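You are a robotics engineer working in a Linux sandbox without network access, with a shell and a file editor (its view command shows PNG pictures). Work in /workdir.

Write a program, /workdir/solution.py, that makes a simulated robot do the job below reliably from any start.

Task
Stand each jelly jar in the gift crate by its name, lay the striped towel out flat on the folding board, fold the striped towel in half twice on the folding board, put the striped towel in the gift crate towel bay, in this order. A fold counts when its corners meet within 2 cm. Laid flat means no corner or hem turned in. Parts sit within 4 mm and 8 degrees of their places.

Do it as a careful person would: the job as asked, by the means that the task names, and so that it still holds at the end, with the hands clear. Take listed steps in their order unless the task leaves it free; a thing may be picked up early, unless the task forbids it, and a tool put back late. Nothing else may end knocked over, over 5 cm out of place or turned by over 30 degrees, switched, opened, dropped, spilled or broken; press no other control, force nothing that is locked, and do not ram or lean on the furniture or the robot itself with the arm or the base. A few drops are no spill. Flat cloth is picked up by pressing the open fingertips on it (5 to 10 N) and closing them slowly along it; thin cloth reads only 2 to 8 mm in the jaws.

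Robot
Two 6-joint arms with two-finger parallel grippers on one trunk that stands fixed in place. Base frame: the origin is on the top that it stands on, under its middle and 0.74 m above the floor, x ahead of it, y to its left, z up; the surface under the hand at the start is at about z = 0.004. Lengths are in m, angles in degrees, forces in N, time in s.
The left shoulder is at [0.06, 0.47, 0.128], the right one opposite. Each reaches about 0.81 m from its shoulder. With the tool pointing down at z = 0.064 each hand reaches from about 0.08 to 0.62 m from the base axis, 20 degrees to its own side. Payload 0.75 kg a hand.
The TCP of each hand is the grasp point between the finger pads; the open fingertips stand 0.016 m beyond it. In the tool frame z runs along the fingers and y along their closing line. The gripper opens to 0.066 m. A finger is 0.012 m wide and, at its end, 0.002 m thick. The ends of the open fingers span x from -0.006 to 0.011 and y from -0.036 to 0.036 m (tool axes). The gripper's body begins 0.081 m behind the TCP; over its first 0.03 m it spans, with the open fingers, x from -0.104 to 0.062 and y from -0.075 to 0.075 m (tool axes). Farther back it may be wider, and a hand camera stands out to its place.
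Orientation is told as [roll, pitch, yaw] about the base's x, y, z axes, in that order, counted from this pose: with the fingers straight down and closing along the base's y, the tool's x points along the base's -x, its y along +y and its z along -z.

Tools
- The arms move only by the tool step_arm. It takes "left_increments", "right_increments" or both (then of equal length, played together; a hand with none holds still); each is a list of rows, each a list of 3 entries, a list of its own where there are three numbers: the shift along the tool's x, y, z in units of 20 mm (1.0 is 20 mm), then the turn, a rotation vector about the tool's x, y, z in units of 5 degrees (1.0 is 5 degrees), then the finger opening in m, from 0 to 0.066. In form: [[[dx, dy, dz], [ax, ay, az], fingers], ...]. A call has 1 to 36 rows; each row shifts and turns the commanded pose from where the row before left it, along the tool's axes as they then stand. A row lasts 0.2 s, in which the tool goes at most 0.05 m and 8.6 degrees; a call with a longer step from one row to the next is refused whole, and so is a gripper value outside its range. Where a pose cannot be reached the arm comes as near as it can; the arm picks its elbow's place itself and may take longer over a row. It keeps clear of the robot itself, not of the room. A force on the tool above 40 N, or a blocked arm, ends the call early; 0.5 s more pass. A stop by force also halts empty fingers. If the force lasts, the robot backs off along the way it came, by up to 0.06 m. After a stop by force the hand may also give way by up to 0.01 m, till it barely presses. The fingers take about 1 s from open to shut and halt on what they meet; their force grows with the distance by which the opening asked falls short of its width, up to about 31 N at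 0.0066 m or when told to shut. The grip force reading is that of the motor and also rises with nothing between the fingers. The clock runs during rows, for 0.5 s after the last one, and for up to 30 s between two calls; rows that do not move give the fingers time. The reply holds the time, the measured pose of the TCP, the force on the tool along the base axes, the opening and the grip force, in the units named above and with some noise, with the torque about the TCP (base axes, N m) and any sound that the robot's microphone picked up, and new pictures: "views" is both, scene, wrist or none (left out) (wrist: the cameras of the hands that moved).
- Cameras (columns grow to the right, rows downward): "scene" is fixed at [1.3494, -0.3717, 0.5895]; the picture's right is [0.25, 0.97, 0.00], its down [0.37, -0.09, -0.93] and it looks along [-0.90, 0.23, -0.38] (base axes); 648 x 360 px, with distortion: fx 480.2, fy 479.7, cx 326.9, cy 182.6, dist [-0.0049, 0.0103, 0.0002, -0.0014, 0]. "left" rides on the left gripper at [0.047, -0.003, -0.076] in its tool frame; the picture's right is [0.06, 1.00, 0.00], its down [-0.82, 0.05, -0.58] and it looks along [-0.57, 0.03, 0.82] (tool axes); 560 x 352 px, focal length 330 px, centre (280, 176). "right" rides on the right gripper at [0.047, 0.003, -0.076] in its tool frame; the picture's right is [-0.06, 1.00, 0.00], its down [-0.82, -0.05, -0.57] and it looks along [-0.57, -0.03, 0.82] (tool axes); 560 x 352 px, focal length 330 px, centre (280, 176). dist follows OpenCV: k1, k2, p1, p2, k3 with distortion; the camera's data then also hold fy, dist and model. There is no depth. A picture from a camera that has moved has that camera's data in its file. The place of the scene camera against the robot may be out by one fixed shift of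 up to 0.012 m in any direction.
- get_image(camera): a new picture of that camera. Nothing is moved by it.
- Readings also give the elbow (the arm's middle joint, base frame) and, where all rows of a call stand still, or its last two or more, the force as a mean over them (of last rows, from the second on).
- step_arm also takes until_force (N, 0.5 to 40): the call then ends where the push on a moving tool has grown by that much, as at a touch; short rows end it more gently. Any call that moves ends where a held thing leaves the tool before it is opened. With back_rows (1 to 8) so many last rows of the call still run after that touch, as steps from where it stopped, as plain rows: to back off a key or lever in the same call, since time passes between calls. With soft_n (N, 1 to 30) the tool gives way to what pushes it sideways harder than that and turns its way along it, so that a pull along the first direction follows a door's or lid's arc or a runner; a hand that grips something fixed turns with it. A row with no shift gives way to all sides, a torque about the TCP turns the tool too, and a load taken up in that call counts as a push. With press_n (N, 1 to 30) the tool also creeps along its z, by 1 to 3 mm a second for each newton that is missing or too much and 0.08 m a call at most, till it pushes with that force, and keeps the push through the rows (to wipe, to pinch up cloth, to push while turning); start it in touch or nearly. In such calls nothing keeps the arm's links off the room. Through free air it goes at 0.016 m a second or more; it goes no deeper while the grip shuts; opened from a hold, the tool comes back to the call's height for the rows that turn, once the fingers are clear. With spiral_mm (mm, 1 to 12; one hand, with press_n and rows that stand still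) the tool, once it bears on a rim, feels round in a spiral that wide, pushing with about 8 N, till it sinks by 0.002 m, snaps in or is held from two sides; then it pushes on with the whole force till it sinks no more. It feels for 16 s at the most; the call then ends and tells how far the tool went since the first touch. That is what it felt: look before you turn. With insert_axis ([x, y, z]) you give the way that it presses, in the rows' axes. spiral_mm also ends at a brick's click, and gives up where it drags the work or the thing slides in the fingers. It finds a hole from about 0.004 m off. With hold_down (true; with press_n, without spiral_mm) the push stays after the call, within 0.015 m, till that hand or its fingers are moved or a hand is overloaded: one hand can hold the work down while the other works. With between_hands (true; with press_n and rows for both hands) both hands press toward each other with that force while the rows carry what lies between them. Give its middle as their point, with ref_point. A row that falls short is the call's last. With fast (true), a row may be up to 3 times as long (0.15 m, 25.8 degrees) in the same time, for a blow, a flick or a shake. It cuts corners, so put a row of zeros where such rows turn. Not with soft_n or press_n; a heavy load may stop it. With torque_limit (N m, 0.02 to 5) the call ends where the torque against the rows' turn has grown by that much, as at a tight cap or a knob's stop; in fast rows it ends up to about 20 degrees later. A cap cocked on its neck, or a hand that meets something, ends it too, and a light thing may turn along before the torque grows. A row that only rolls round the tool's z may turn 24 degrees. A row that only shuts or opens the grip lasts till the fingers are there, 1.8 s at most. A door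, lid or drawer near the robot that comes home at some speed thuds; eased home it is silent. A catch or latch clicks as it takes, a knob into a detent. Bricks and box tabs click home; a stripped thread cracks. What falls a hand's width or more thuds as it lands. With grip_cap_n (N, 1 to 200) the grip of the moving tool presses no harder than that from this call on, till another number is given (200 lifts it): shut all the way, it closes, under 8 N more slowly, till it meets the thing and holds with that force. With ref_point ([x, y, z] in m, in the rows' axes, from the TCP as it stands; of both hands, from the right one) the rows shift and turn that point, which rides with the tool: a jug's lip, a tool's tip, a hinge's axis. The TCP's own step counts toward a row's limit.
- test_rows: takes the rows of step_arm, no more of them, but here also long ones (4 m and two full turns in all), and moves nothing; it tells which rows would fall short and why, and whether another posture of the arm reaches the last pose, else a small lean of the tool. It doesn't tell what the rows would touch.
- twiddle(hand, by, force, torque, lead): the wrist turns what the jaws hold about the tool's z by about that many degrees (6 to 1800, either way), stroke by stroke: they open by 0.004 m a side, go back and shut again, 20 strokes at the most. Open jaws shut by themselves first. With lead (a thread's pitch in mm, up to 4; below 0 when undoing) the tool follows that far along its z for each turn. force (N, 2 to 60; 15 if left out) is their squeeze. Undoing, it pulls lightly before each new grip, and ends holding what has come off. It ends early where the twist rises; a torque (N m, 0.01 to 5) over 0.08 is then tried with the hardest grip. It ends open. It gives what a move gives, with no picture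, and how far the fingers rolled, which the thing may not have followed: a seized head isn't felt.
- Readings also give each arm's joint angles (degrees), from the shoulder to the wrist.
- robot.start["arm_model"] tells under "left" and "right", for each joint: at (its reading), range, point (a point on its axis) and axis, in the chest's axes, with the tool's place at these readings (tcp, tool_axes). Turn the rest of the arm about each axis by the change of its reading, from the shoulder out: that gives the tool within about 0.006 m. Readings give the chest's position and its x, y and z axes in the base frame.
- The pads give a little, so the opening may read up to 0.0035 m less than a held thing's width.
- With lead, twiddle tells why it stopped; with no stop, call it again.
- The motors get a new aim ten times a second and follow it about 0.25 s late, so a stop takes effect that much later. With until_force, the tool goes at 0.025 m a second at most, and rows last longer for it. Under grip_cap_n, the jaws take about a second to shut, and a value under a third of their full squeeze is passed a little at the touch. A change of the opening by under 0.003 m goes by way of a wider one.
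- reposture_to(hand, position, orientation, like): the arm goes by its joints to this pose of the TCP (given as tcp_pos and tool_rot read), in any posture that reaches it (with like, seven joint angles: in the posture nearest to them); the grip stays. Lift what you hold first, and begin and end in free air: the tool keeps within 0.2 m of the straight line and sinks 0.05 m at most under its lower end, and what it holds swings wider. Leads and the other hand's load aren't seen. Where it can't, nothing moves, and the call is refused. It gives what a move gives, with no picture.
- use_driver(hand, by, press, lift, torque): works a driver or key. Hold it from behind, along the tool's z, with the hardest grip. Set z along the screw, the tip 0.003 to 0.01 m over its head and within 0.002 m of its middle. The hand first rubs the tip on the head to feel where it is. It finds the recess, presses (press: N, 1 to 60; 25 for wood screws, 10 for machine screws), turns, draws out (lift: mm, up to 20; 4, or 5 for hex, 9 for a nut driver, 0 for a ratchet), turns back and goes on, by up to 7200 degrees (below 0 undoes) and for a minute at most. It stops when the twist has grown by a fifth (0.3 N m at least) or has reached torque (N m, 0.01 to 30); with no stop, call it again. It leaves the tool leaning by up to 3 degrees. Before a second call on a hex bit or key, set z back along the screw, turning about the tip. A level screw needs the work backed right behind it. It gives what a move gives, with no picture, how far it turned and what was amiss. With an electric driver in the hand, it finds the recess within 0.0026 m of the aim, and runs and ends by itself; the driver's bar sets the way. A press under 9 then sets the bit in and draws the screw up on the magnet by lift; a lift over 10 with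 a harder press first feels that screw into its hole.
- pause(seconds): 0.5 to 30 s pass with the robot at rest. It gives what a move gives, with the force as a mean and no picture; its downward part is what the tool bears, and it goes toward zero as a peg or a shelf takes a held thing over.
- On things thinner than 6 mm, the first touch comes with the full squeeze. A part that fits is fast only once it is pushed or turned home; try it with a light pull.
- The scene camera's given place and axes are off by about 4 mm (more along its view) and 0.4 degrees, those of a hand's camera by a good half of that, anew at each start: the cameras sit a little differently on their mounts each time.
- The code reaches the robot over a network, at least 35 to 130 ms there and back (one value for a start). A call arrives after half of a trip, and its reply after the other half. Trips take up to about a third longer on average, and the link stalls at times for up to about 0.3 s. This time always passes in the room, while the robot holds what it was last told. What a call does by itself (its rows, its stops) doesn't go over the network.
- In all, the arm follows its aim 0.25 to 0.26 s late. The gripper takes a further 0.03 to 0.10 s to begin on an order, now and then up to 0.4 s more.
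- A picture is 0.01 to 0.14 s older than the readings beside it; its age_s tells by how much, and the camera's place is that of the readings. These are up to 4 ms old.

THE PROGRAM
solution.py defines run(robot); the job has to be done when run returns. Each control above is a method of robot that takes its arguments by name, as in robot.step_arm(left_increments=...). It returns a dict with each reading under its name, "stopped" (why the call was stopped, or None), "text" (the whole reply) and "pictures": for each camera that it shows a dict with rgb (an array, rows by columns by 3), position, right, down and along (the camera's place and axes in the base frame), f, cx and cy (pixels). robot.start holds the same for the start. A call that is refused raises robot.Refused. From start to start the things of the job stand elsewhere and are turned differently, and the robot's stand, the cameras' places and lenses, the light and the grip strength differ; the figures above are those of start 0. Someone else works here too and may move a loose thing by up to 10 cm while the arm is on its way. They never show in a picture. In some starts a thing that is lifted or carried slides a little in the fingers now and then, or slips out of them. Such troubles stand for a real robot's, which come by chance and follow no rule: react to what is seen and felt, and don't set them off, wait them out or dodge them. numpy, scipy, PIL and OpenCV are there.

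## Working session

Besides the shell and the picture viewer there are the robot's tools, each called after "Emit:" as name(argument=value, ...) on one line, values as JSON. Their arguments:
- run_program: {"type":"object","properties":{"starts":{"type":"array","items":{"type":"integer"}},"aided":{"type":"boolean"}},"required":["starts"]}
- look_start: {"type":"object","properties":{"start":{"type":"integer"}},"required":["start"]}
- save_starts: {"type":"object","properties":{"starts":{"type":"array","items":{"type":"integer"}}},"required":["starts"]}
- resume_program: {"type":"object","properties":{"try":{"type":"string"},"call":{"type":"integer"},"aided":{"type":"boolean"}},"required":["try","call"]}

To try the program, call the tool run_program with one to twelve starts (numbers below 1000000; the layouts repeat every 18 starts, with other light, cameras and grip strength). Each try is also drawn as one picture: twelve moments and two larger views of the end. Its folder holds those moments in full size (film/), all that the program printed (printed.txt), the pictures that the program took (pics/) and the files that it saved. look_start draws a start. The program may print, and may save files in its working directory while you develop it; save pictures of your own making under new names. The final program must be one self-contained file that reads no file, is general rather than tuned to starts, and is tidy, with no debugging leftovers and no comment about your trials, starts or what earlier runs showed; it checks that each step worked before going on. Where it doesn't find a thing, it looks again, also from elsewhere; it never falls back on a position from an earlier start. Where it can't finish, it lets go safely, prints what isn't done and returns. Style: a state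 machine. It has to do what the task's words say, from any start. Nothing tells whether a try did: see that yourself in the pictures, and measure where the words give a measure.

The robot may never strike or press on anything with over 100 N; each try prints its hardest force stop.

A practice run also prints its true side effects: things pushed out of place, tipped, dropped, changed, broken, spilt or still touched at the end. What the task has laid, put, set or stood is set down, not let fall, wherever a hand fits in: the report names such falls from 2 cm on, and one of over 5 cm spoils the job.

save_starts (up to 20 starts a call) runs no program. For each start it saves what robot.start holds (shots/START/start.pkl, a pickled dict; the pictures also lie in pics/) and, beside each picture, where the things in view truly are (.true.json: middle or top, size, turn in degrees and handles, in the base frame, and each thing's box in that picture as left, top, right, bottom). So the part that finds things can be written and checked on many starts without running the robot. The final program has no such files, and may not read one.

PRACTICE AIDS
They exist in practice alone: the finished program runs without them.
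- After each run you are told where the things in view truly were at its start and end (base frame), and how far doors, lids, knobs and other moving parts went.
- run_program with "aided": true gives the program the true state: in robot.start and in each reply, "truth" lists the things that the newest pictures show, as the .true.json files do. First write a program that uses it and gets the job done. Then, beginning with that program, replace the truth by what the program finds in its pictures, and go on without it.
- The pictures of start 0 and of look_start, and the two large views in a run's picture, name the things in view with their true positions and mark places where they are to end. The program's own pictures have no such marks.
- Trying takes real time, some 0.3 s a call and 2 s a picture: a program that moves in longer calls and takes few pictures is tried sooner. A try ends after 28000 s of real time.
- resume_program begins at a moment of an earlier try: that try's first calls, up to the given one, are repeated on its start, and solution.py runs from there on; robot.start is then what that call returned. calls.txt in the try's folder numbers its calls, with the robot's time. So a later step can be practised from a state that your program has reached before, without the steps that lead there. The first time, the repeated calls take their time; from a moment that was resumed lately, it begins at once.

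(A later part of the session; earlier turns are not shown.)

```bash
cd /workdir/dev; cat x4.py; cat parts/70_fold.py parts/80_job.py
```

```text
exec(open('/workdir/dev/lab.py').read())
class Hem(namedtuple('Hem','at way yaw aside')):
    def axes(h,lean):
        x,y=lean*toward(h.way); return spin([y,-x,0])@tool_axes(h.yaw,h.aside)
    def goal(h,tip,lean,opening):
        axes=h.axes(lean); y=axes[:,1]*np.sign(axes[:2,1]@toward(h.way))
        return Goal(tip+opening/2*y,axes,opening)
def hem_for(arm,at,way,lean):
    yaw=min(way+90,way-90,key=lambda y:abs(arm.roll(at,y)))
    for aside in sorted(np.arange(-30,31,2.),key=abs):
        h=Hem(at,way,yaw,aside); g=h.goal(at_height(at-0.012*toward(way),BOARD_TOP),lean,0.066)
        if arm.reaches(g): dbg('HEM',arm.name,h); return h
    raise Trouble('no reach')
def plough(s,H,lean,push=0.02,more=0.008,opening=0.066,force=5):
    rig=s.rig; base={a:BOARD_TOP for a in H}
    W=lambda a,d,z=0,o=opening:H[a].goal(at_height(H[a].at+d*toward(H[a].way),base[a]+z),lean,o)
    rig.move({a:[W(a,-0.012,0.06)] for a in H})
    rig.close_in({a:[W(a,-0.012,z) for z in(0.025,0.012,0.004)] for a in H},0.15)
    rig.move({a:[Goal()] for a in H},least_rows=4,press_n=force)
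    info=lambda tag:[dbg(tag,a.name,'d %.1f z %.1f'%(1e3*(outer(a,H[a].way)[:2]-H[a].at)@toward(H[a].way),1e3*outer(a,H[a].way)[2]),a.force,a.width) for a in H]
    info('TOUCH')
    for a in H: base[a]=outer(a,H[a].way)[2]
    stop=rig.move({a:[W(a,push)] for a in H},speed=0.025,press_n=force); info('PUSHED')
    for a in H: base[a]=outer(a,H[a].way)[2]; s.see(' pushed '+str(stop)[:20],a)
    rig.move({a:[W(a,push+more,0,0.0)] for a in H},least_rows=8,rest=2,press_n=force); info('SHUT')
def turn_over(s,H,ends,R,lean0,back,lean,z=0.022):
    rig=s.rig; l=R-back
    P=lambda a,d,z,ln:Goal(at_height(ends[a]-d*toward(H[a].way),z),H[a].axes(ln))
    way=[(R+l*np.cos(t),0.012+0.8*l*np.sin(t),np.interp(np.degrees(t),[0,120],[lean0,-lean])) for t in np.radians([25,55,90,120,150])]
    rig.move({a:[P(a,*w) for w in way[:3]] for a in H},speed=0.1); s.see('top',None)
    rig.move({a:[P(a,*w) for w in way[3:]]+[P(a,back,z,-lean)] for a in H},speed=0.08); rig.settle(list(H),0.002,2)
    for a in H: s.see('down %s'%mm(a.pose.at),a)
    u=lambda a:at_height(toward(H[a].way),0)
    rig.move({a:[Goal(a.goal.at+0.004*u(a),None,0.018)] for a in H},rest=2)
    rig.move({a:[Goal(a.goal.at+0.02*u(a)+0.02*UP)] for a in H},speed=0.04); s.see('opened',a)
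    rig.move({a:[Goal(a.goal.at+0.025*u(a)),Goal(a.goal.at+0.025*u(a)+0.04*UP)] for a in H},speed=0.06)
def fold1(s,lean0=12,back=0.036,lean=20,inset=0.04,**k):
    rig,L,R=s.rig,s.L,s.R; C=s.see('start',None)[:,:2]
    nr,fr,fl,nl=[C[np.argmin(C@d)] for d in ([1,1],[-1,1],[-1,-1],[1,-1])]
    al=unit(fl-fr); way=heading(al)+90
    H={L:hem_for(L,fl-inset*al,way,lean0),R:hem_for(R,fr+inset*al,way,lean0)}
    plough(s,H,lean0,**k); an=unit(nl-nr)
    turn_over(s,H,{L:nl-inset*an,R:nr+inset*an},0.127,lean0,back,lean)
    rig.park(L); s.cloth.overview(s.board.place([-0.03,0.0]),distance=0.4); s.see('FOLD1')
def fold2(s,lean0=25,back=0.04,lean=15,side=0.05,pull=0.02,**k):
    rig,L,R=s.rig,s.L,s.R; a,b,u,n=strip(s); way=heading(u); out=min(s.C[2][:2]@u,s.C[3][:2]@u,s.C[0][:2]@u,s.C[1][:2]@u)-b@u
    H={R:hem_for(R,b+side*n+0.7*out*u,way,lean0)}
    plough(s,H,lean0,**k)
    if pull:
        rig.go(R,Goal(R.goal.at+0.012*UP),Goal(R.goal.at+0.012*UP-at_height((pull+0.01)*u,0)),speed=0.06); s.see('pulled',None)
        C=s.C[np.argsort(s.C[:,1])[2:],:2]; a=C.mean(axis=0)
    turn_over(s,H,{R:a+side*n},0.177,lean0,back,lean)
    s.cloth.overview(a-0.08*u+0.06*n,distance=0.27); s.see('FOLD2'); s.un=u,n
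def stow(s,lean0=20,side=0.05,**k):
    rig,L,R=s.rig,s.L,s.R; u,n=s.un; C=s.C[:,:2]; m=C.mean(axis=0); hem=m+side*n+0.7*((C@u).max()-m@u)*u
    rig.park(R); h=hem_for(L,hem,heading(-u),lean0); plough(s,{L:h},lean0,**k)
    at=L.goal.at; bay=s.board.place([0.035,0.337]); D=0.135
    rig.go(L,Goal(at+at_height(-0.02*u,0.06),h.axes(10)),Goal(at_height(at[:2]-0.07*u,0.15),h.axes(0)),Goal(at_height(at[:2]-0.06*u,D+0.08)),speed=0.1); s.see('lifted',None)
    g=Hem(None,180,h.yaw-90+wrap(-90-h.way),0); end=bay+[0.088-0.036,-(0.063-side)*np.sign(n[0])*-1]
    P=lambda d,z,ln=0:Goal(at_height(end-[d,0],z),g.axes(ln))
    rig.go(L,P(D-0.01,D+0.08),P(D-0.01,D+0.03),speed=0.15); rig.settle([L],0.003,1); s.see('over',None)
    rig.go(L,P(D-0.025,D+0.005),P(0.75*D-0.02,0.8*D),P(0.03,0.05),P(0.008,0.025),P(0,0.016),speed=0.08); rig.settle([L],0.002,1); s.see('in',L)
    rig.go(L,g.goal(at_height(end+[0.045,0],0.016),0,0.055),least_rows=6,rest=1); rig.go(L,Goal(L.goal.at+0.08*UP),speed=0.1)
    s.cloth.overview(bay,L,0.3,(-90,)); s.see('STOWED',L)
run=lab('22_11')
# ---------------------------------------------------------------- folding the towel and putting it away

class Folder:
    """Folds the towel by lifting it along its middle line and laying both halves down together."""

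    SPAN = 0.135            # from the towel's middle to each hand in the first fold
    OPENING, FORCE = 0.056, 13
    SENSE, LEAN = 1, 0  # DBG
    INSET, PRESS = 0.028, None  # DBG

    def __init__(self, cloth):
        self.cloth, self.rig, self.board = cloth, cloth.rig, cloth.board

    @staticmethod
    def route(end, way, depth, slack=0.05):
        """Places for a pinch that lays what hangs `depth` below it toward `way`, and draws it on by `slack`."""
        steps = [(depth + slack, depth + 0.04), (depth + 0.7 * slack, depth + 0.008),
                 (0.75 * depth + 0.35 * slack, 0.75 * depth), (0.05, 0.038), (0.022, 0.016), (0.0, 0.013)]
        return [at_height(end - back * way, z) for back, z in steps]

    def lay(self, routes, way, lean=0):
        """Take the pinches down their routes and let go. Tells whether they held to the end."""
        rig, arms = self.rig, list(routes)
        tilt = np.cross(UP, at_height(way, 0)) * lean
        poses = {arm: [Pose(at, spin(share * tilt) @ arm.goal.axes) for at, share in zip(route, (0, 0.1, 0.4, 1, 1, 1))]
                 for arm, route in routes.items()}
        rig.move({arm: poses[arm][:1] for arm in arms}, speed=0.1)
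        rig.settle(arms, 0.003, 2)
        rig.look(); dbg('UP', pairs(rig))  # DBG
        rig.move({arm: poses[arm][1:] for arm in arms}, speed=0.1)
        rig.settle(arms, 0.003, 1)
        rig.look(); dbg('DOWN', pairs(rig))  # DBG
        return all(map(self.cloth.holds, arms))

    def let_go(self, arms, way):
        """Open away from the laid cloth, so that the ridge that was in the fingers can fall over."""
        def outward(arm):
            return arm.goal.axes[:, 1] * np.sign(arm.goal.axes[:2, 1] @ way)

        self.rig.move({arm: [Goal(arm.goal.at + 0.012 * np.where(outward(arm)[2] < -0.1, -1, 1) * outward(arm), None, 0.028)]
                       for arm in arms}, least_rows=3, rest=2)
        self.rig.move({arm: [Goal(arm.goal.at - 0.04 * arm.goal.axes[:, 2] + at_height(0.005 * way, 0))] for arm in arms}, speed=0.08)

    def iron(self, ends, yaws, way):
        """Press the fold flat, outward from where the fingertips left it."""
        rig, arms = self.rig, list(ends)
        axes = {arm: arm.level(at_height(ends[arm] + 0.015 * way, 0.04), yaws[arm], 30).axes for arm in arms}
        self.cloth.come_down({arm: Pose(at_height(ends[arm] - 0.007 * way, 0.04), axes[arm]) for arm in arms}, 0.002, (0.012, 0.0))
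        rig.look(); dbg('LOOSE', pairs(rig))  # DBG
        rig.move({arm: [Goal(at_height(ends[arm] + 0.012 * way, 0.011))] for arm in arms}, speed=0.03)
        rig.move({arm: [Goal()] for arm in arms}, least_rows=3, press_n=3)
        self.cloth.lift_off(arms)

    def finish(self, routes, way, lean=0):
        arms = list(routes)
        yaws = {arm: yaw_and_lean(arm.goal.axes)[0] for arm in arms}
        if not self.lay(routes, way, lean):
            self.cloth.put_down(arms)
            return False
        ends = {arm: arm.pose.at[:2] for arm in arms}
        self.let_go(arms, way)
        self.iron(ends, yaws, way)
        return True

    def fold_lengthwise(self, box):
        """With both hands, along the stripes. Tells whether the hands held."""
        cloth, arms = self.cloth, self.rig.arms
        way, depth = self.SENSE * box.across, (TOWEL[0] - self.OPENING) / 2
        middle = np.array([max(box.frame.centre[0] + 0.01, 0.3) if self.SENSE > 0 else 0.205, box.frame.centre[1]])
        routes = {arm: self.route(middle + arm.side * (self.SPAN - 0.003) * box.along, way, depth) for arm in arms}
        tops = {arm: at_height(routes[arm][0][:2] + (box.frame.centre - middle + (depth + 0.01) * way), depth + 0.04) for arm in arms}
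        if not cloth.pinch({arm: Grip(box.frame.place([0, arm.side * self.SPAN]), -arm.side * box.along,
                                      opening=self.OPENING, route=[tops[arm], *routes[arm]]) for arm in arms}, self.FORCE):
            cloth.put_down(arms)
            return False
        [self.rig.look(arm) for arm in arms]; dbg('WIDTHS', [arm.width for arm in arms], pairs(self.rig))  # DBG
        self.rig.move({arm: [Goal(tops[arm])] for arm in arms}, speed=0.1)
        return self.finish(routes, way, self.LEAN)

    def fold_across(self, box):
        """With the right hand, across the stripes. Returns the fold's place, near the left hand, or None."""
        cloth, right = self.cloth, self.rig.right
        way, depth = box.along, (TOWEL[1] - self.OPENING) / 2
        end = np.array([0.25, min(self.board.centre[1] + 0.15, 0.02)])
        if not cloth.pinch({right: Grip(box.frame.centre, box.across, opening=self.OPENING)}, self.FORCE):
            cloth.put_down([right])
            return None
        self.rig.look(right); dbg('WIDTHS', right.width, pairs(self.rig))  # DBG
        self.rig.go(right, Goal(at_height(box.frame.centre - 0.02 * way, depth + 0.04)), speed=0.1)
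        return end if self.finish({right: self.route(end, way, depth)}, way) else None

    def stow(self, box, crate):
        """With the left hand, by the last fold, and laid down in the bay the same side up."""
        cloth, left = self.cloth, self.rig.left
        way, depth = toward(crate.yaw), TOWEL[1] / 2 - self.INSET - self.OPENING / 2
        route = self.route(crate.place(BAY) + (0.106 - self.INSET) * way, way, depth, 0.025)
        spot = box.frame.place([0, box.size[1] / 2 - self.INSET])
        if not cloth.pinch({left: Grip(spot, box.across, opening=self.OPENING)}, self.FORCE):
            cloth.put_down([left])
            return False
        self.rig.look(left); dbg('WIDTHS', left.width, pairs(self.rig))  # DBG
        high, inward = depth + 0.09, box.frame.yaw
        cloth.carry({left: [(*spot, 0.09, inward), (*(spot + 0.02 * box.along), high, inward)]}, 0.1)
        self.rig.look(); dbg('LIFTED', pairs(self.rig))  # DBG
        cloth.carry({left: [(*(route[0][:2] + 0.02 * way), high, crate.yaw - 90)]}, 0.1)
        if not self.lay({left: route}, way):
            return False
        if self.PRESS:
            self.rig.go(left, Goal(), least_rows=4, press_n=self.PRESS)
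            self.rig.go(left, Goal(opening=0.055), least_rows=8, rest=1, press_n=self.PRESS)
        else:
            self.rig.go(left, Goal(left.goal.at + at_height(0.008 * way, 0), None, 0.05), least_rows=5, rest=2)
        self.rig.look(left)  # DBG
        cloth.lift_off([left])
        return True

    def take_out(self, outline, crate):
        """Lift the towel out of the crate and put it on the board. Tells whether the hand held."""
        cloth, left = self.cloth, self.rig.left
        spot = outline.points[length(outline.points - crate.place(BAY)).argmin()]
        held = cloth.pinch({left: Grip(spot, toward(-90))})
        x, y = self.board.place([-0.03, 0.1])
        held = held and cloth.carry({left: [(*spot, 0.3, -90), (x, y - 0.06, 0.27, -90), (x, y, 0.1, -90)]}, 0.15)
        cloth.put_down([left])
        return held
# ---------------------------------------------------------------- the job

class Job:
    """The state machine. Each state does one thing, checks what came of it and names the next state."""

    # How often each state may be entered, and what is still not done in it.
    STEPS = ("stand the jars in the crate", "lay the towel flat", "fold the towel twice", "put the towel in the bay")
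    STATES = {"survey": (3, 0), "jars": (24, 0), "spread": (80, 1), "fold_lengthwise": (12, 2), "fold_across": (9, 2),
              "stow": (7, 3), "take_out": (8, 1), "check": (4, 3)}

    def __init__(self, robot):
        self.rig = Rig(robot)
        self.board = self.jar_work = self.cloth = self.spreader = self.folder = None
        self.likely = None      # where to look for the towel first
        self.box = None         # the rectangle round the towel, flat or folded

    def survey(self):
        """Find the board, and calibrate both arms on it."""
        rig = self.rig
        for arm in rig.arms:
            rig.park(arm)
        views = [rig.look()]
        board = find_board(views[0]) or find_board(rig.look(rig.right))
        if board is None:
            raise Trouble("the folding board is not seen")
        plans = {rig.left: [(-105, 0, 0.35, 0.1), (-75, 15, 0.35, 0), (-60, 0, 0.42, 0.1)],
                 rig.right: [(-15, -25, 0.35, 0), (90, 15, 0.35, -0.05), (150, -35, 0.35, -0.05)]}
        for arm, plan in plans.items():
            rig.make_way(arm)
            for yaw, lean, distance, aside in plan:
                rig.travel(arm, arm.viewpoint(at_height(board.place([0, aside]), BOARD_TOP), yaw, lean, distance))
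                views.append(rig.look(arm))
            arm.fingers = finger_mask(views[-len(plan):])
        self.board, agreeing = calibrate(rig, views, board)
        dbg('board', self.board, agreeing)  # DBG
        if np.median(agreeing) < 40:
            raise Trouble("the board's edges are not seen clearly")
        self.jar_work, self.cloth = Jars(rig, self.board), Cloth(rig, self.board)
        self.spreader, self.folder = Spreader(self.cloth), Folder(self.cloth)
        self.likely = self.board.place([0.05, -0.29])
        return "jars"

    def jars(self):
        """Stand one more jar in the crate."""
        work = self.jar_work
        if work.crate is None:
            work.survey_crate()
        if work.to_do:
            work.search()
            work.move_one()
        return "jars" if work.to_do else "spread"

    def spread(self):
        """Handle the towel once, unless it is seen to lie flat on the board."""
        outline = self.cloth.find(self.likely)
        self.likely = self.board.centre
        self.box = self.spreader.handle(outline)
        return "fold_lengthwise" if self.box else "spread"

    def measure(self, outline, size):
        """Keep the folded towel's rectangle. Tells whether it has this size, with no layer standing out."""
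        self.box = Rectangle(outline) if outline.area > 0.012 else None
        dbg('RESULT', size, pairs(self.rig), self.box and ('| size', self.box.size, 'gaps', self.box.gaps.round(3), 'dent %.3f' % self.box.dents.max(), self.box.frame))  # DBG
        return bool(self.box) and (abs(self.box.size - size) < self.TOLERANCE).all()

    TOLERANCE = 0.022

    def fold_lengthwise(self):
        if not self.folder.fold_lengthwise(self.box):
            return "spread"
        self.rig.make_way(self.rig.right)
        outline = self.cloth.overview(self.board.place([-0.03, 0.01]))
        return "fold_across" if self.measure(outline, TOWEL / [2, 1]) else "spread"

    def fold_across(self):
        end = self.folder.fold_across(self.box)
        if end is None:
            return "spread"
        outline = self.cloth.overview(end - [0, 0.06], distance=0.34)
        return "stow" if self.measure(outline, TOWEL / 2) else "spread"

    def stow(self):
        self.rig.make_way(self.rig.left)
        return "check" if self.folder.stow(self.box, self.jar_work.crate) else "take_out"

    def in_bay(self):
        return self.cloth.overview(self.jar_work.crate.place(BAY), self.rig.left, 0.34, (-90,))

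    def take_out(self):
        """Bring a towel that does not lie well in the bay back to the board."""
        outline, crate = self.in_bay(), self.jar_work.crate
        if (abs(crate.local(outline.points)) < CRATE_HALF).all(axis=1).sum() < 300:
            return "spread"
        self.folder.take_out(outline, crate)
        return "take_out"

    def check(self):
        """See that the towel lies folded in its bay and that all jars still stand."""
        if not self.measure(self.in_bay(), TOWEL / 2):
            return "take_out"
        self.jar_work.survey_crate()
        return "jars" if self.jar_work.to_do else "done"

    def free_hands(self):
        """Set down whatever is held, and take the hands out of the way."""
        for arm in self.rig.arms:
            if self.jar_work and self.jar_work.holds(arm):
                self.jar_work.set_down(arm)
        if self.cloth:
            self.cloth.put_down(self.rig.arms)
        for arm in sorted(self.rig.arms, key=lambda arm: -arm.side * arm.goal.at[1]):
            self.rig.go(arm, Goal(at_height(arm.goal.at, max(arm.goal.at[2], 0.12))))
            self.rig.park(arm)


def run(robot):
    job, state, entered = Job(robot), "survey", Counter()
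    while state != "done":
        most, step = job.STATES[state]
        entered[state] += 1
        if entered[state] > most:
            print("Giving up. Not done:", "; ".join(job.STEPS[step:]))
            break
        try:
            dbg('STATE', state, robot.t)  # DBG
            if job.stop(state): break  # DBG
            state = getattr(job, state)()
        except (Trouble, robot.Refused) as trouble:
            print(f"Trouble in {state}: {trouble}")
            dbg(_tb.format_exc())  # DBG
            job.free_hands()
            state = state if state in ("survey", "jars", "take_out") else "take_out" if step == 3 else "spread"
    job.free_hands()
```

```bash
cd /workdir/dev; cat parts/40_outline.py parts/50_cloth.py
```

```text
# ---------------------------------------------------------------- seeing the towel

# A point of the outline that sticks out. `flaw` tells in degrees how far it is from a true corner of the
# towel, which is square and has one edge, the long one, along the stripes.
Tip = namedtuple("Tip", "at inward angle flaw long_edge")


def finger_mask(views):
    """The pixels that the open fingers cover: those that are dark in all these views of one hand."""
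    dark = np.max([view.rgb.max(axis=2) for view in views], axis=0) < 95
    return cv2.dilate(cv2.morphologyEx(np.uint8(dark), cv2.MORPH_OPEN, disc(2)), disc(5)) > 0


def biggest_part(mask, counted):
    """The connected part of a mask that has the most counted cells, without holes."""
    parts, count = ndimage.label(mask)
    if not count:
        return np.zeros(mask.shape, bool)
    return ndimage.binary_fill_holes(parts == 1 + np.bincount(parts[counted], minlength=2)[1:].argmax())


def stripes_in(rgb, where):
    """Heading of the stripes in a raster, and how well they agree on it (0 to 1)."""
    whiteness = ndimage.gaussian_filter(np.minimum((rgb[..., 0] + 4) / (rgb[..., 2] + 4), 1), 1.0)
    along_rows, along_columns = (slope[where] for slope in np.gradient(whiteness))
    slopes = (along_rows + 1j * along_columns) ** 2
    return np.degrees(np.angle(slopes.sum())) / 2 + 90, abs(slopes.sum()) / max(abs(slopes).sum(), 1e-9)


class Hanging:
    """The towel as the scene camera sees it hang from the hands, on the upright plane (y, z) through them."""

    def __init__(self, view, hands):
        middle = np.mean(hands, axis=0)
        grid = Grid((middle[1], middle[2] / 2 + 0.02), (0.2, middle[2] / 2), 0.002)
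        points = np.insert(grid.points(), 0, middle[0], axis=-1)
        self.rgb = view.colours(view.project(points))
        red, green, blue = np.moveaxis(ndimage.gaussian_filter(self.rgb, (1, 1, 0)), -1, 0)
        before_pole = abs(unit((points - view.at)[..., :2]) @ [view.at[1], -view.at[0]]) < 0.022
        blue = (blue > np.where(before_pole, 1.9, 1.15) * red + 6) & (blue > green)
        joined = cv2.morphologyEx(np.uint8(blue), cv2.MORPH_CLOSE, disc(7)) > 0
        self.mask = joined & biggest_part(cv2.dilate(np.uint8(joined), disc(13)), blue)
        y, z = grid.place(np.argwhere(self.mask)).T
        self.length = middle[2] - z.min(initial=middle[2]) + 0.012         # with the white hem
        self.sag = middle[2] - z[abs(y - middle[1]) < 0.015].max(initial=0.0)
        self.stripes = wrap(stripes_in(self.rgb, cv2.erode(np.uint8(self.mask), disc(5)) > 0)[0], 180)


class Outline:
    """The towel as seen from above, from one or more views. Where views overlap, the first counts."""

    def __init__(self, views, centre, half=0.35, z=BOARD_TOP + 0.002, cell=0.001):
        self.grid = Grid(centre, half, cell)
        self.rgb = np.zeros(self.grid.shape + (3,), np.float32)
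        self.seen = np.zeros(self.grid.shape, bool)
        for view in views:
            pixels = view.project(at_height(self.grid.points(), z)).astype(np.float32)
            free = np.pad(np.ones(np.subtract(view.rgb.shape[:2], 4), np.uint8), 2)
            if view.arm:
                free[view.arm.fingers] = 0
            new = (cv2.remap(free, pixels, None, cv2.INTER_NEAREST) > 0) & ~self.seen
            self.rgb[new] = view.colours(pixels)[new]
            self.seen |= new
        red, green, blue = np.moveaxis(self.rgb + 4, -1, 0)
        self.blue = self.seen & (blue > 1.25 * red) & (blue > 1.05 * green) & (blue > 35)
        self.blue = cv2.morphologyEx(np.uint8(self.blue), cv2.MORPH_OPEN, disc(1)) > 0
        from_blue = ndimage.distance_transform_edt(~self.blue) * cell
        table = (from_blue > 0.01) & (from_blue < 0.04) & is_table(self.rgb)
        palest_table = np.percentile((blue / red)[table], 98) if table.sum() > 50 else 0.0
        white = self.seen & (blue > max(0.76, palest_table + 0.05) * red) & (blue > 70)
        cloth = np.uint8(self.blue | (white & (from_blue < 0.01)))
        cloth = cv2.morphologyEx(cloth, cv2.MORPH_CLOSE, disc(round(0.003 / cell)))
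        self.mask = biggest_part(cloth, self.blue)
        self.area = self.mask.sum() * cell ** 2
        self.points = self.grid.place(np.argwhere(self.mask))
        self.hidden = ndimage.distance_transform_edt(self.seen) * cell     # distance to what is not seen

    def border(self):
        """The outline's points in order, and whether each is a true edge rather than the end of the view."""
        contours, _ = cv2.findContours(np.uint8(self.mask), cv2.RETR_EXTERNAL, cv2.CHAIN_APPROX_NONE)
        index = max(contours, key=len)[:, 0, ::-1]
        return self.grid.place(index), self.hidden[tuple(index.T)] > 0.004

    def stripes(self, point, radius):
        near = length(self.grid.points() - point) < radius
        return stripes_in(self.rgb, near & (cv2.erode(np.uint8(self.mask), disc(4)) > 0))

    def tips(self, radius=0.025):
        """The corners of the outline, best first."""
        if self.area < 0.001:
            return []
        points, true_edge = self.border()
        kernel = disc(round(radius / self.grid.cell)).astype(np.float32)
        cover = cv2.filter2D(np.float32(self.mask | ~self.seen), -1, kernel / kernel.sum())
        angles = 360 * self.grid.read(cover, points)
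        sharpest = ndimage.minimum_filter1d(angles, round(1.6 * radius / self.grid.cell), mode="wrap")
        tips = []
        for i in sorted(np.flatnonzero((angles == sharpest) & (angles < 155) & true_edge), key=angles.__getitem__):
            if all(length(points[i] - tip.at) > 0.02 for tip in tips):
                tips.append(self.tip(np.roll(points, -i, axis=0)))
        return sorted(tips, key=lambda tip: tip.flaw)

    def tip(self, points):
        """The tip at the first of the outline's points, from the straight lines of its two edges."""
        middles, ways, bends = [], [], []
        for side in (points[:60], points[:-61:-1]):
            away = np.maximum.accumulate(length(side - points[0]))
            edge = side[(away > 0.006) & (away < 0.036)] if away[-1] > 0.012 else side
            way, across = np.linalg.svd(edge - edge.mean(axis=0), full_matrices=False)[2]
            middles.append(edge.mean(axis=0))
            ways.append(way * np.sign(way @ (middles[-1] - points[0])))
            bends.append(np.std(edge @ across))
        angle = abs(wrap(heading(ways[0]) - heading(ways[1])))
        at = middles[0] + ways[0] * np.linalg.lstsq(np.transpose([ways[0], -ways[1]]), middles[1] - middles[0])[0][0]
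        blunt = length(at - points[0])
        at = at if blunt < 0.006 else points[0]
        inward = unit(unit(middles[0] - at) + unit(middles[1] - at))
        stripes, clear = self.stripes(at + 0.02 * inward, 0.028)
        askew = [abs(wrap(heading(way) - stripes, 180)) for way in ways]
        flaw = 0.7 * abs(angle - 90) + min(askew) + 60 * (1 - clear) + 5000 * sum(bends) + 1000 * min(blunt, 0.01)
        return Tip(at, inward, angle, flaw, ways[int(np.argmin(askew))])
# ---------------------------------------------------------------- handling cloth

TOWEL = np.array([0.254, 0.354])        # across and along the stripes
CLOTH_TOP = BOARD_TOP + 0.002

# A pinch: its place, the way its ridge runs into the cloth, the shift of the hand while it closes, the
# opening that it starts from, and places that the hand has to reach afterwards without leaning farther.
Grip = namedtuple("Grip", "at inward shift opening route", defaults=(np.zeros(2), 0.052, ()))


def tip_grip(tip):
    """A pinch across a tip of any shape."""
    return Grip(tip.at + (0.038 if tip.flaw < 35 else 0.028) * tip.inward, tip.inward)


def corner_grip(tip, along):
    """A pinch that gathers the start of the corner's edge `along`, and leaves the rest of it where it lies."""
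    across = unit(tip.inward - (tip.inward @ along) * along)
    return Grip(tip.at + 0.034 * along + 0.013 * across, across, 0.024 * along)


class Cloth:
    """Looking at the towel, pinching it, carrying it and letting it go."""

    PINCH_FORCE, DRAG_FORCE = 7, 4
    MOST_LEAN = 22
    GATHERED = 0.06         # of an edge, by a corner grip

    def __init__(self, rig, board):
        self.rig, self.board = rig, board
        self.facing = {}        # hand -> its yaw less the heading from its pinch into the cloth
        self.shifts = {}        # hand -> its shift while it closed, in tool axes

    def view(self, target, arm, distance, yaws, least_lean=-35):
        pose = arm.vantage(at_height(target, CLOTH_TOP), distance, arm.by_least_turn(yaws), least_lean)
        self.rig.travel(arm, pose, OPEN)
        return self.rig.look(arm)

    def overview(self, target, arm=None, distance=0.47, yaws=(90, -90), least_lean=-35):
        """The towel's outline from high above a point, with the longer side of the view along y."""
        return Outline([self.view(target, arm or self.rig.right, distance, yaws, least_lean)], target)

    def find(self, likely):
        """The towel's whole outline, looked for where it is likely to lie and then all over its side of the table."""
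        right = self.rig.right
        self.rig.make_way(right)
        for target in (likely, *self.board.place([[0, 0], [0.05, -0.3], [-0.05, 0.15], [0.05, -0.45], [-0.12, -0.2]])):
            views = []
            for _ in range(3):
                beside = self.board.local(target)[1] < -0.17
                views.append(self.view(target, right, *((0.36, (0, 45, -45, 90)) if beside else (0.47, (90, -90)))))
                outline = Outline(views, target)
                if outline.area < 0.004:
                    break
                points, true_edge = outline.border()
                if true_edge.all():
                    return outline
                middle = (points.min(axis=0) + points.max(axis=0)) / 2
                target = middle + 0.05 * unit(points[~true_edge][np.sum(~true_edge) // 2] - middle)
            else:
                return outline
        raise Trouble("the towel is nowhere to be seen")

    def pinch_pose(self, arm, grip):
        """The pose for a pinch whose ridge runs into the cloth, or as nearly so as the arm reaches."""
        at = at_height(grip.at, BOARD_TOP)
        for askew in (0, 10, -10, 20, -20, 30, -30):
            yaw = min(heading(grip.inward) + askew + np.array([0, 180]), key=lambda yaw: abs(arm.roll(at, yaw)))
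            most = self.MOST_LEAN if abs(askew) > 10 or len(grip.route) else 14
            poses = [arm.level(point, yaw, most) for point in (at, at + at_height(grip.shift, 0), *grip.route)]
            if all(poses):
                return Pose(at, min(poses, key=lambda pose: -pose.axes[2, 2]).axes)
        return None

    def close_look(self, arm, tip, grip):
        """The same tip as the hand's camera sees it from close above. None if it is no longer there."""
        pose = self.pinch_pose(arm, grip)
        if pose is None:
            return None
        yaw, _ = yaw_and_lean(pose.axes)
        at = at_height((tip.at + grip.at) / 2 - 0.035 * toward(yaw), CLOTH_TOP) - 0.11 * pose.axes[:, 2]
        self.rig.travel(arm, arm.level(at, yaw, 40) or arm.upright(at, yaw), OPEN)
        outline = Outline([self.rig.look(arm)], tip.at, 0.1)
        same = [other for other in outline.tips() if length(other.at - tip.at) < 0.025 and other.inward @ tip.inward > 0.5]
        if same:
            return min(same, key=lambda other: length(other.at - tip.at))
        still_there = outline.area and length(outline.border()[0] - tip.at).min() < 0.015
        return tip if still_there else None

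    def press(self, arms, force):
        """Press the open fingertips down, and tilt each hand little by little until both of them bear."""
        self.rig.move({arm: [Goal()] for arm in arms}, least_rows=5, press_n=force)
        ways = {}
        for _ in range(7):
            bearing = [arm for arm in arms if arm in ways or arm.force[2] > 6]
            for arm in bearing:
                way = np.sign(arm.twist) if abs(arm.twist) > 0.12 else 0
                ways[arm] = way if ways.get(arm, way) == way else 0
            if len(bearing) == len(arms) and not any(ways.values()):
                return
            self.rig.move({arm: [Goal(None, arm.goal.axes @ turn(0, 0.7 * ways.get(arm, 0)))] for arm in arms},
                          rest=2, press_n=force)

    def come_down(self, poses, opening, heights=(0.028, 0.016, 0.007)):
        """Bring free hands from above to the last of these heights over their poses."""
        self.rig.move({arm: [Goal(*arm.upright(at_height(at, 0.07), yaw_and_lean(axes)[0]), opening)]
                       for arm, (at, axes) in poses.items()})
        self.rig.close_in({arm: [Goal(at + height * UP, axes) for height in heights] for arm, (at, axes) in poses.items()}, 0.15)

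    def lift_off(self, arms):
        self.rig.move({arm: [arm.upright(arm.goal.at + 0.06 * UP, yaw_and_lean(arm.goal.axes)[0])] for arm in arms},
                      speed=0.12)

    def drag(self, spots, targets):
        """Slide the cloth over the board with the shut fingertips pressed lightly on it."""
        poses = {}
        for arm, spot in spots.items():
            ends = [arm.level(at_height(end, BOARD_TOP), arm.bearing(spot), 50) for end in (spot, targets[arm])]
            if not all(ends):
                return False
            poses[arm] = Pose(ends[0].at, min(ends, key=lambda pose: -pose.axes[2, 2]).axes)
        self.come_down(poses, 0.008)
        self.rig.move({arm: [Goal()] for arm in spots}, least_rows=4, press_n=self.DRAG_FORCE)
        self.rig.move({arm: [Goal(at_height(targets[arm], arm.goal.at[2]))] for arm in spots}, speed=0.05,
                      press_n=self.DRAG_FORCE)
        dbg('DRAGGED', *(arm.pose.at - at_height(targets[arm], 0) for arm in spots))  # DBG
        self.lift_off(spots)
        return True

    def pinch(self, grips, force=PINCH_FORCE):
        """Press the open fingertips on the cloth and close them along it. Tells whether all hands hold."""
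        rig, arms = self.rig, list(grips)
        poses = {arm: self.pinch_pose(arm, grip) for arm, grip in grips.items()}
        if not all(poses.values()):
            return False
        self.come_down(poses, grips[arms[0]].opening)
        self.press(arms, force)
        dbg('PRESSED', *map(st, arms), *((arm.pose.at - poses[arm].at)[:2] for arm in arms))  # DBG
        closing = {arm: [Goal(arm.goal.at + at_height(grips[arm].shift, 0), None, SHUT)] for arm in arms}
        if rig.move(closing, least_rows=8, rest=2, press_n=force):
            rig.move({arm: [Goal(opening=SHUT)] for arm in arms}, rest=3)
        for arm in arms:
            self.facing[arm] = yaw_and_lean(poses[arm].axes)[0] - heading(grips[arm].inward)
            self.shifts[arm] = at_height(grips[arm].shift, 0) @ poses[arm].axes
        rig.move({arm: [Goal(arm.pose.at + 0.025 * UP, poses[arm].axes)] for arm in arms}, speed=0.08)
        return all(map(self.holds, arms))

    @staticmethod
    def holds(arm):
        return arm.opening == SHUT and arm.width > 0.0006

    def held(self, arm, at, inward):
        """The pose in which a hand's pinch is at this place with its cloth leading off toward `inward`."""
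        roll = np.clip(arm.roll(at, inward + self.facing[arm]), -160, 160)
        return (at[2] < 0.03 and arm.level(at, arm.bearing(at) + roll, 35)) or arm.upright(at, arm.bearing(at) + roll)

    def carry(self, ways, speed=0.2):
        """Take each hand's pinch along its (x, y, z, inward) points. Tells whether all hands still hold."""
        self.rig.move({arm: [self.held(arm, point[:3], point[3]) for point in way] for arm, way in ways.items()}, speed)
        return all(map(self.holds, ways))

    def release(self, arms):
        """Open and lift off, undoing the pinches so that the outer fingers draw the gathered cloth out."""
        shifts = {arm: at_height(arm.goal.axes @ self.shifts.pop(arm, np.zeros(3)), 0) for arm in arms}
        self.rig.move({arm: [Goal(arm.goal.at - shifts[arm], None, 0.05)] for arm in arms}, least_rows=5, rest=2)
        self.lift_off(arms)

    def put_down(self, arms):
        """Lower whatever the hands still hold onto the board and let go."""
        arms = [arm for arm in arms if arm.opening == SHUT]
        for arm in arms:
            if self.holds(arm):
                at = at_height(arm.goal.at, 0.02)
                at[0] = np.clip(at[0], *(self.board.centre[0] + np.array([-0.1, 0.08])))
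                self.rig.go(arm, arm.upright(at, yaw_and_lean(arm.goal.axes)[0]), speed=0.15)
        if arms:
            self.release(arms)

    def take(self, wanted):
        """Look closely at each hand's (tip, way to grip it) and pinch it. Returns the tips, or None."""
        tips = {arm: self.close_look(arm, tip, grip(tip)) for arm, (tip, grip) in wanted.items()}
        if not all(tips.values()):
            return None
        if self.pinch({arm: wanted[arm][1](tip) for arm, tip in tips.items()}):
            return tips
        self.put_down(list(tips))
        return None
```

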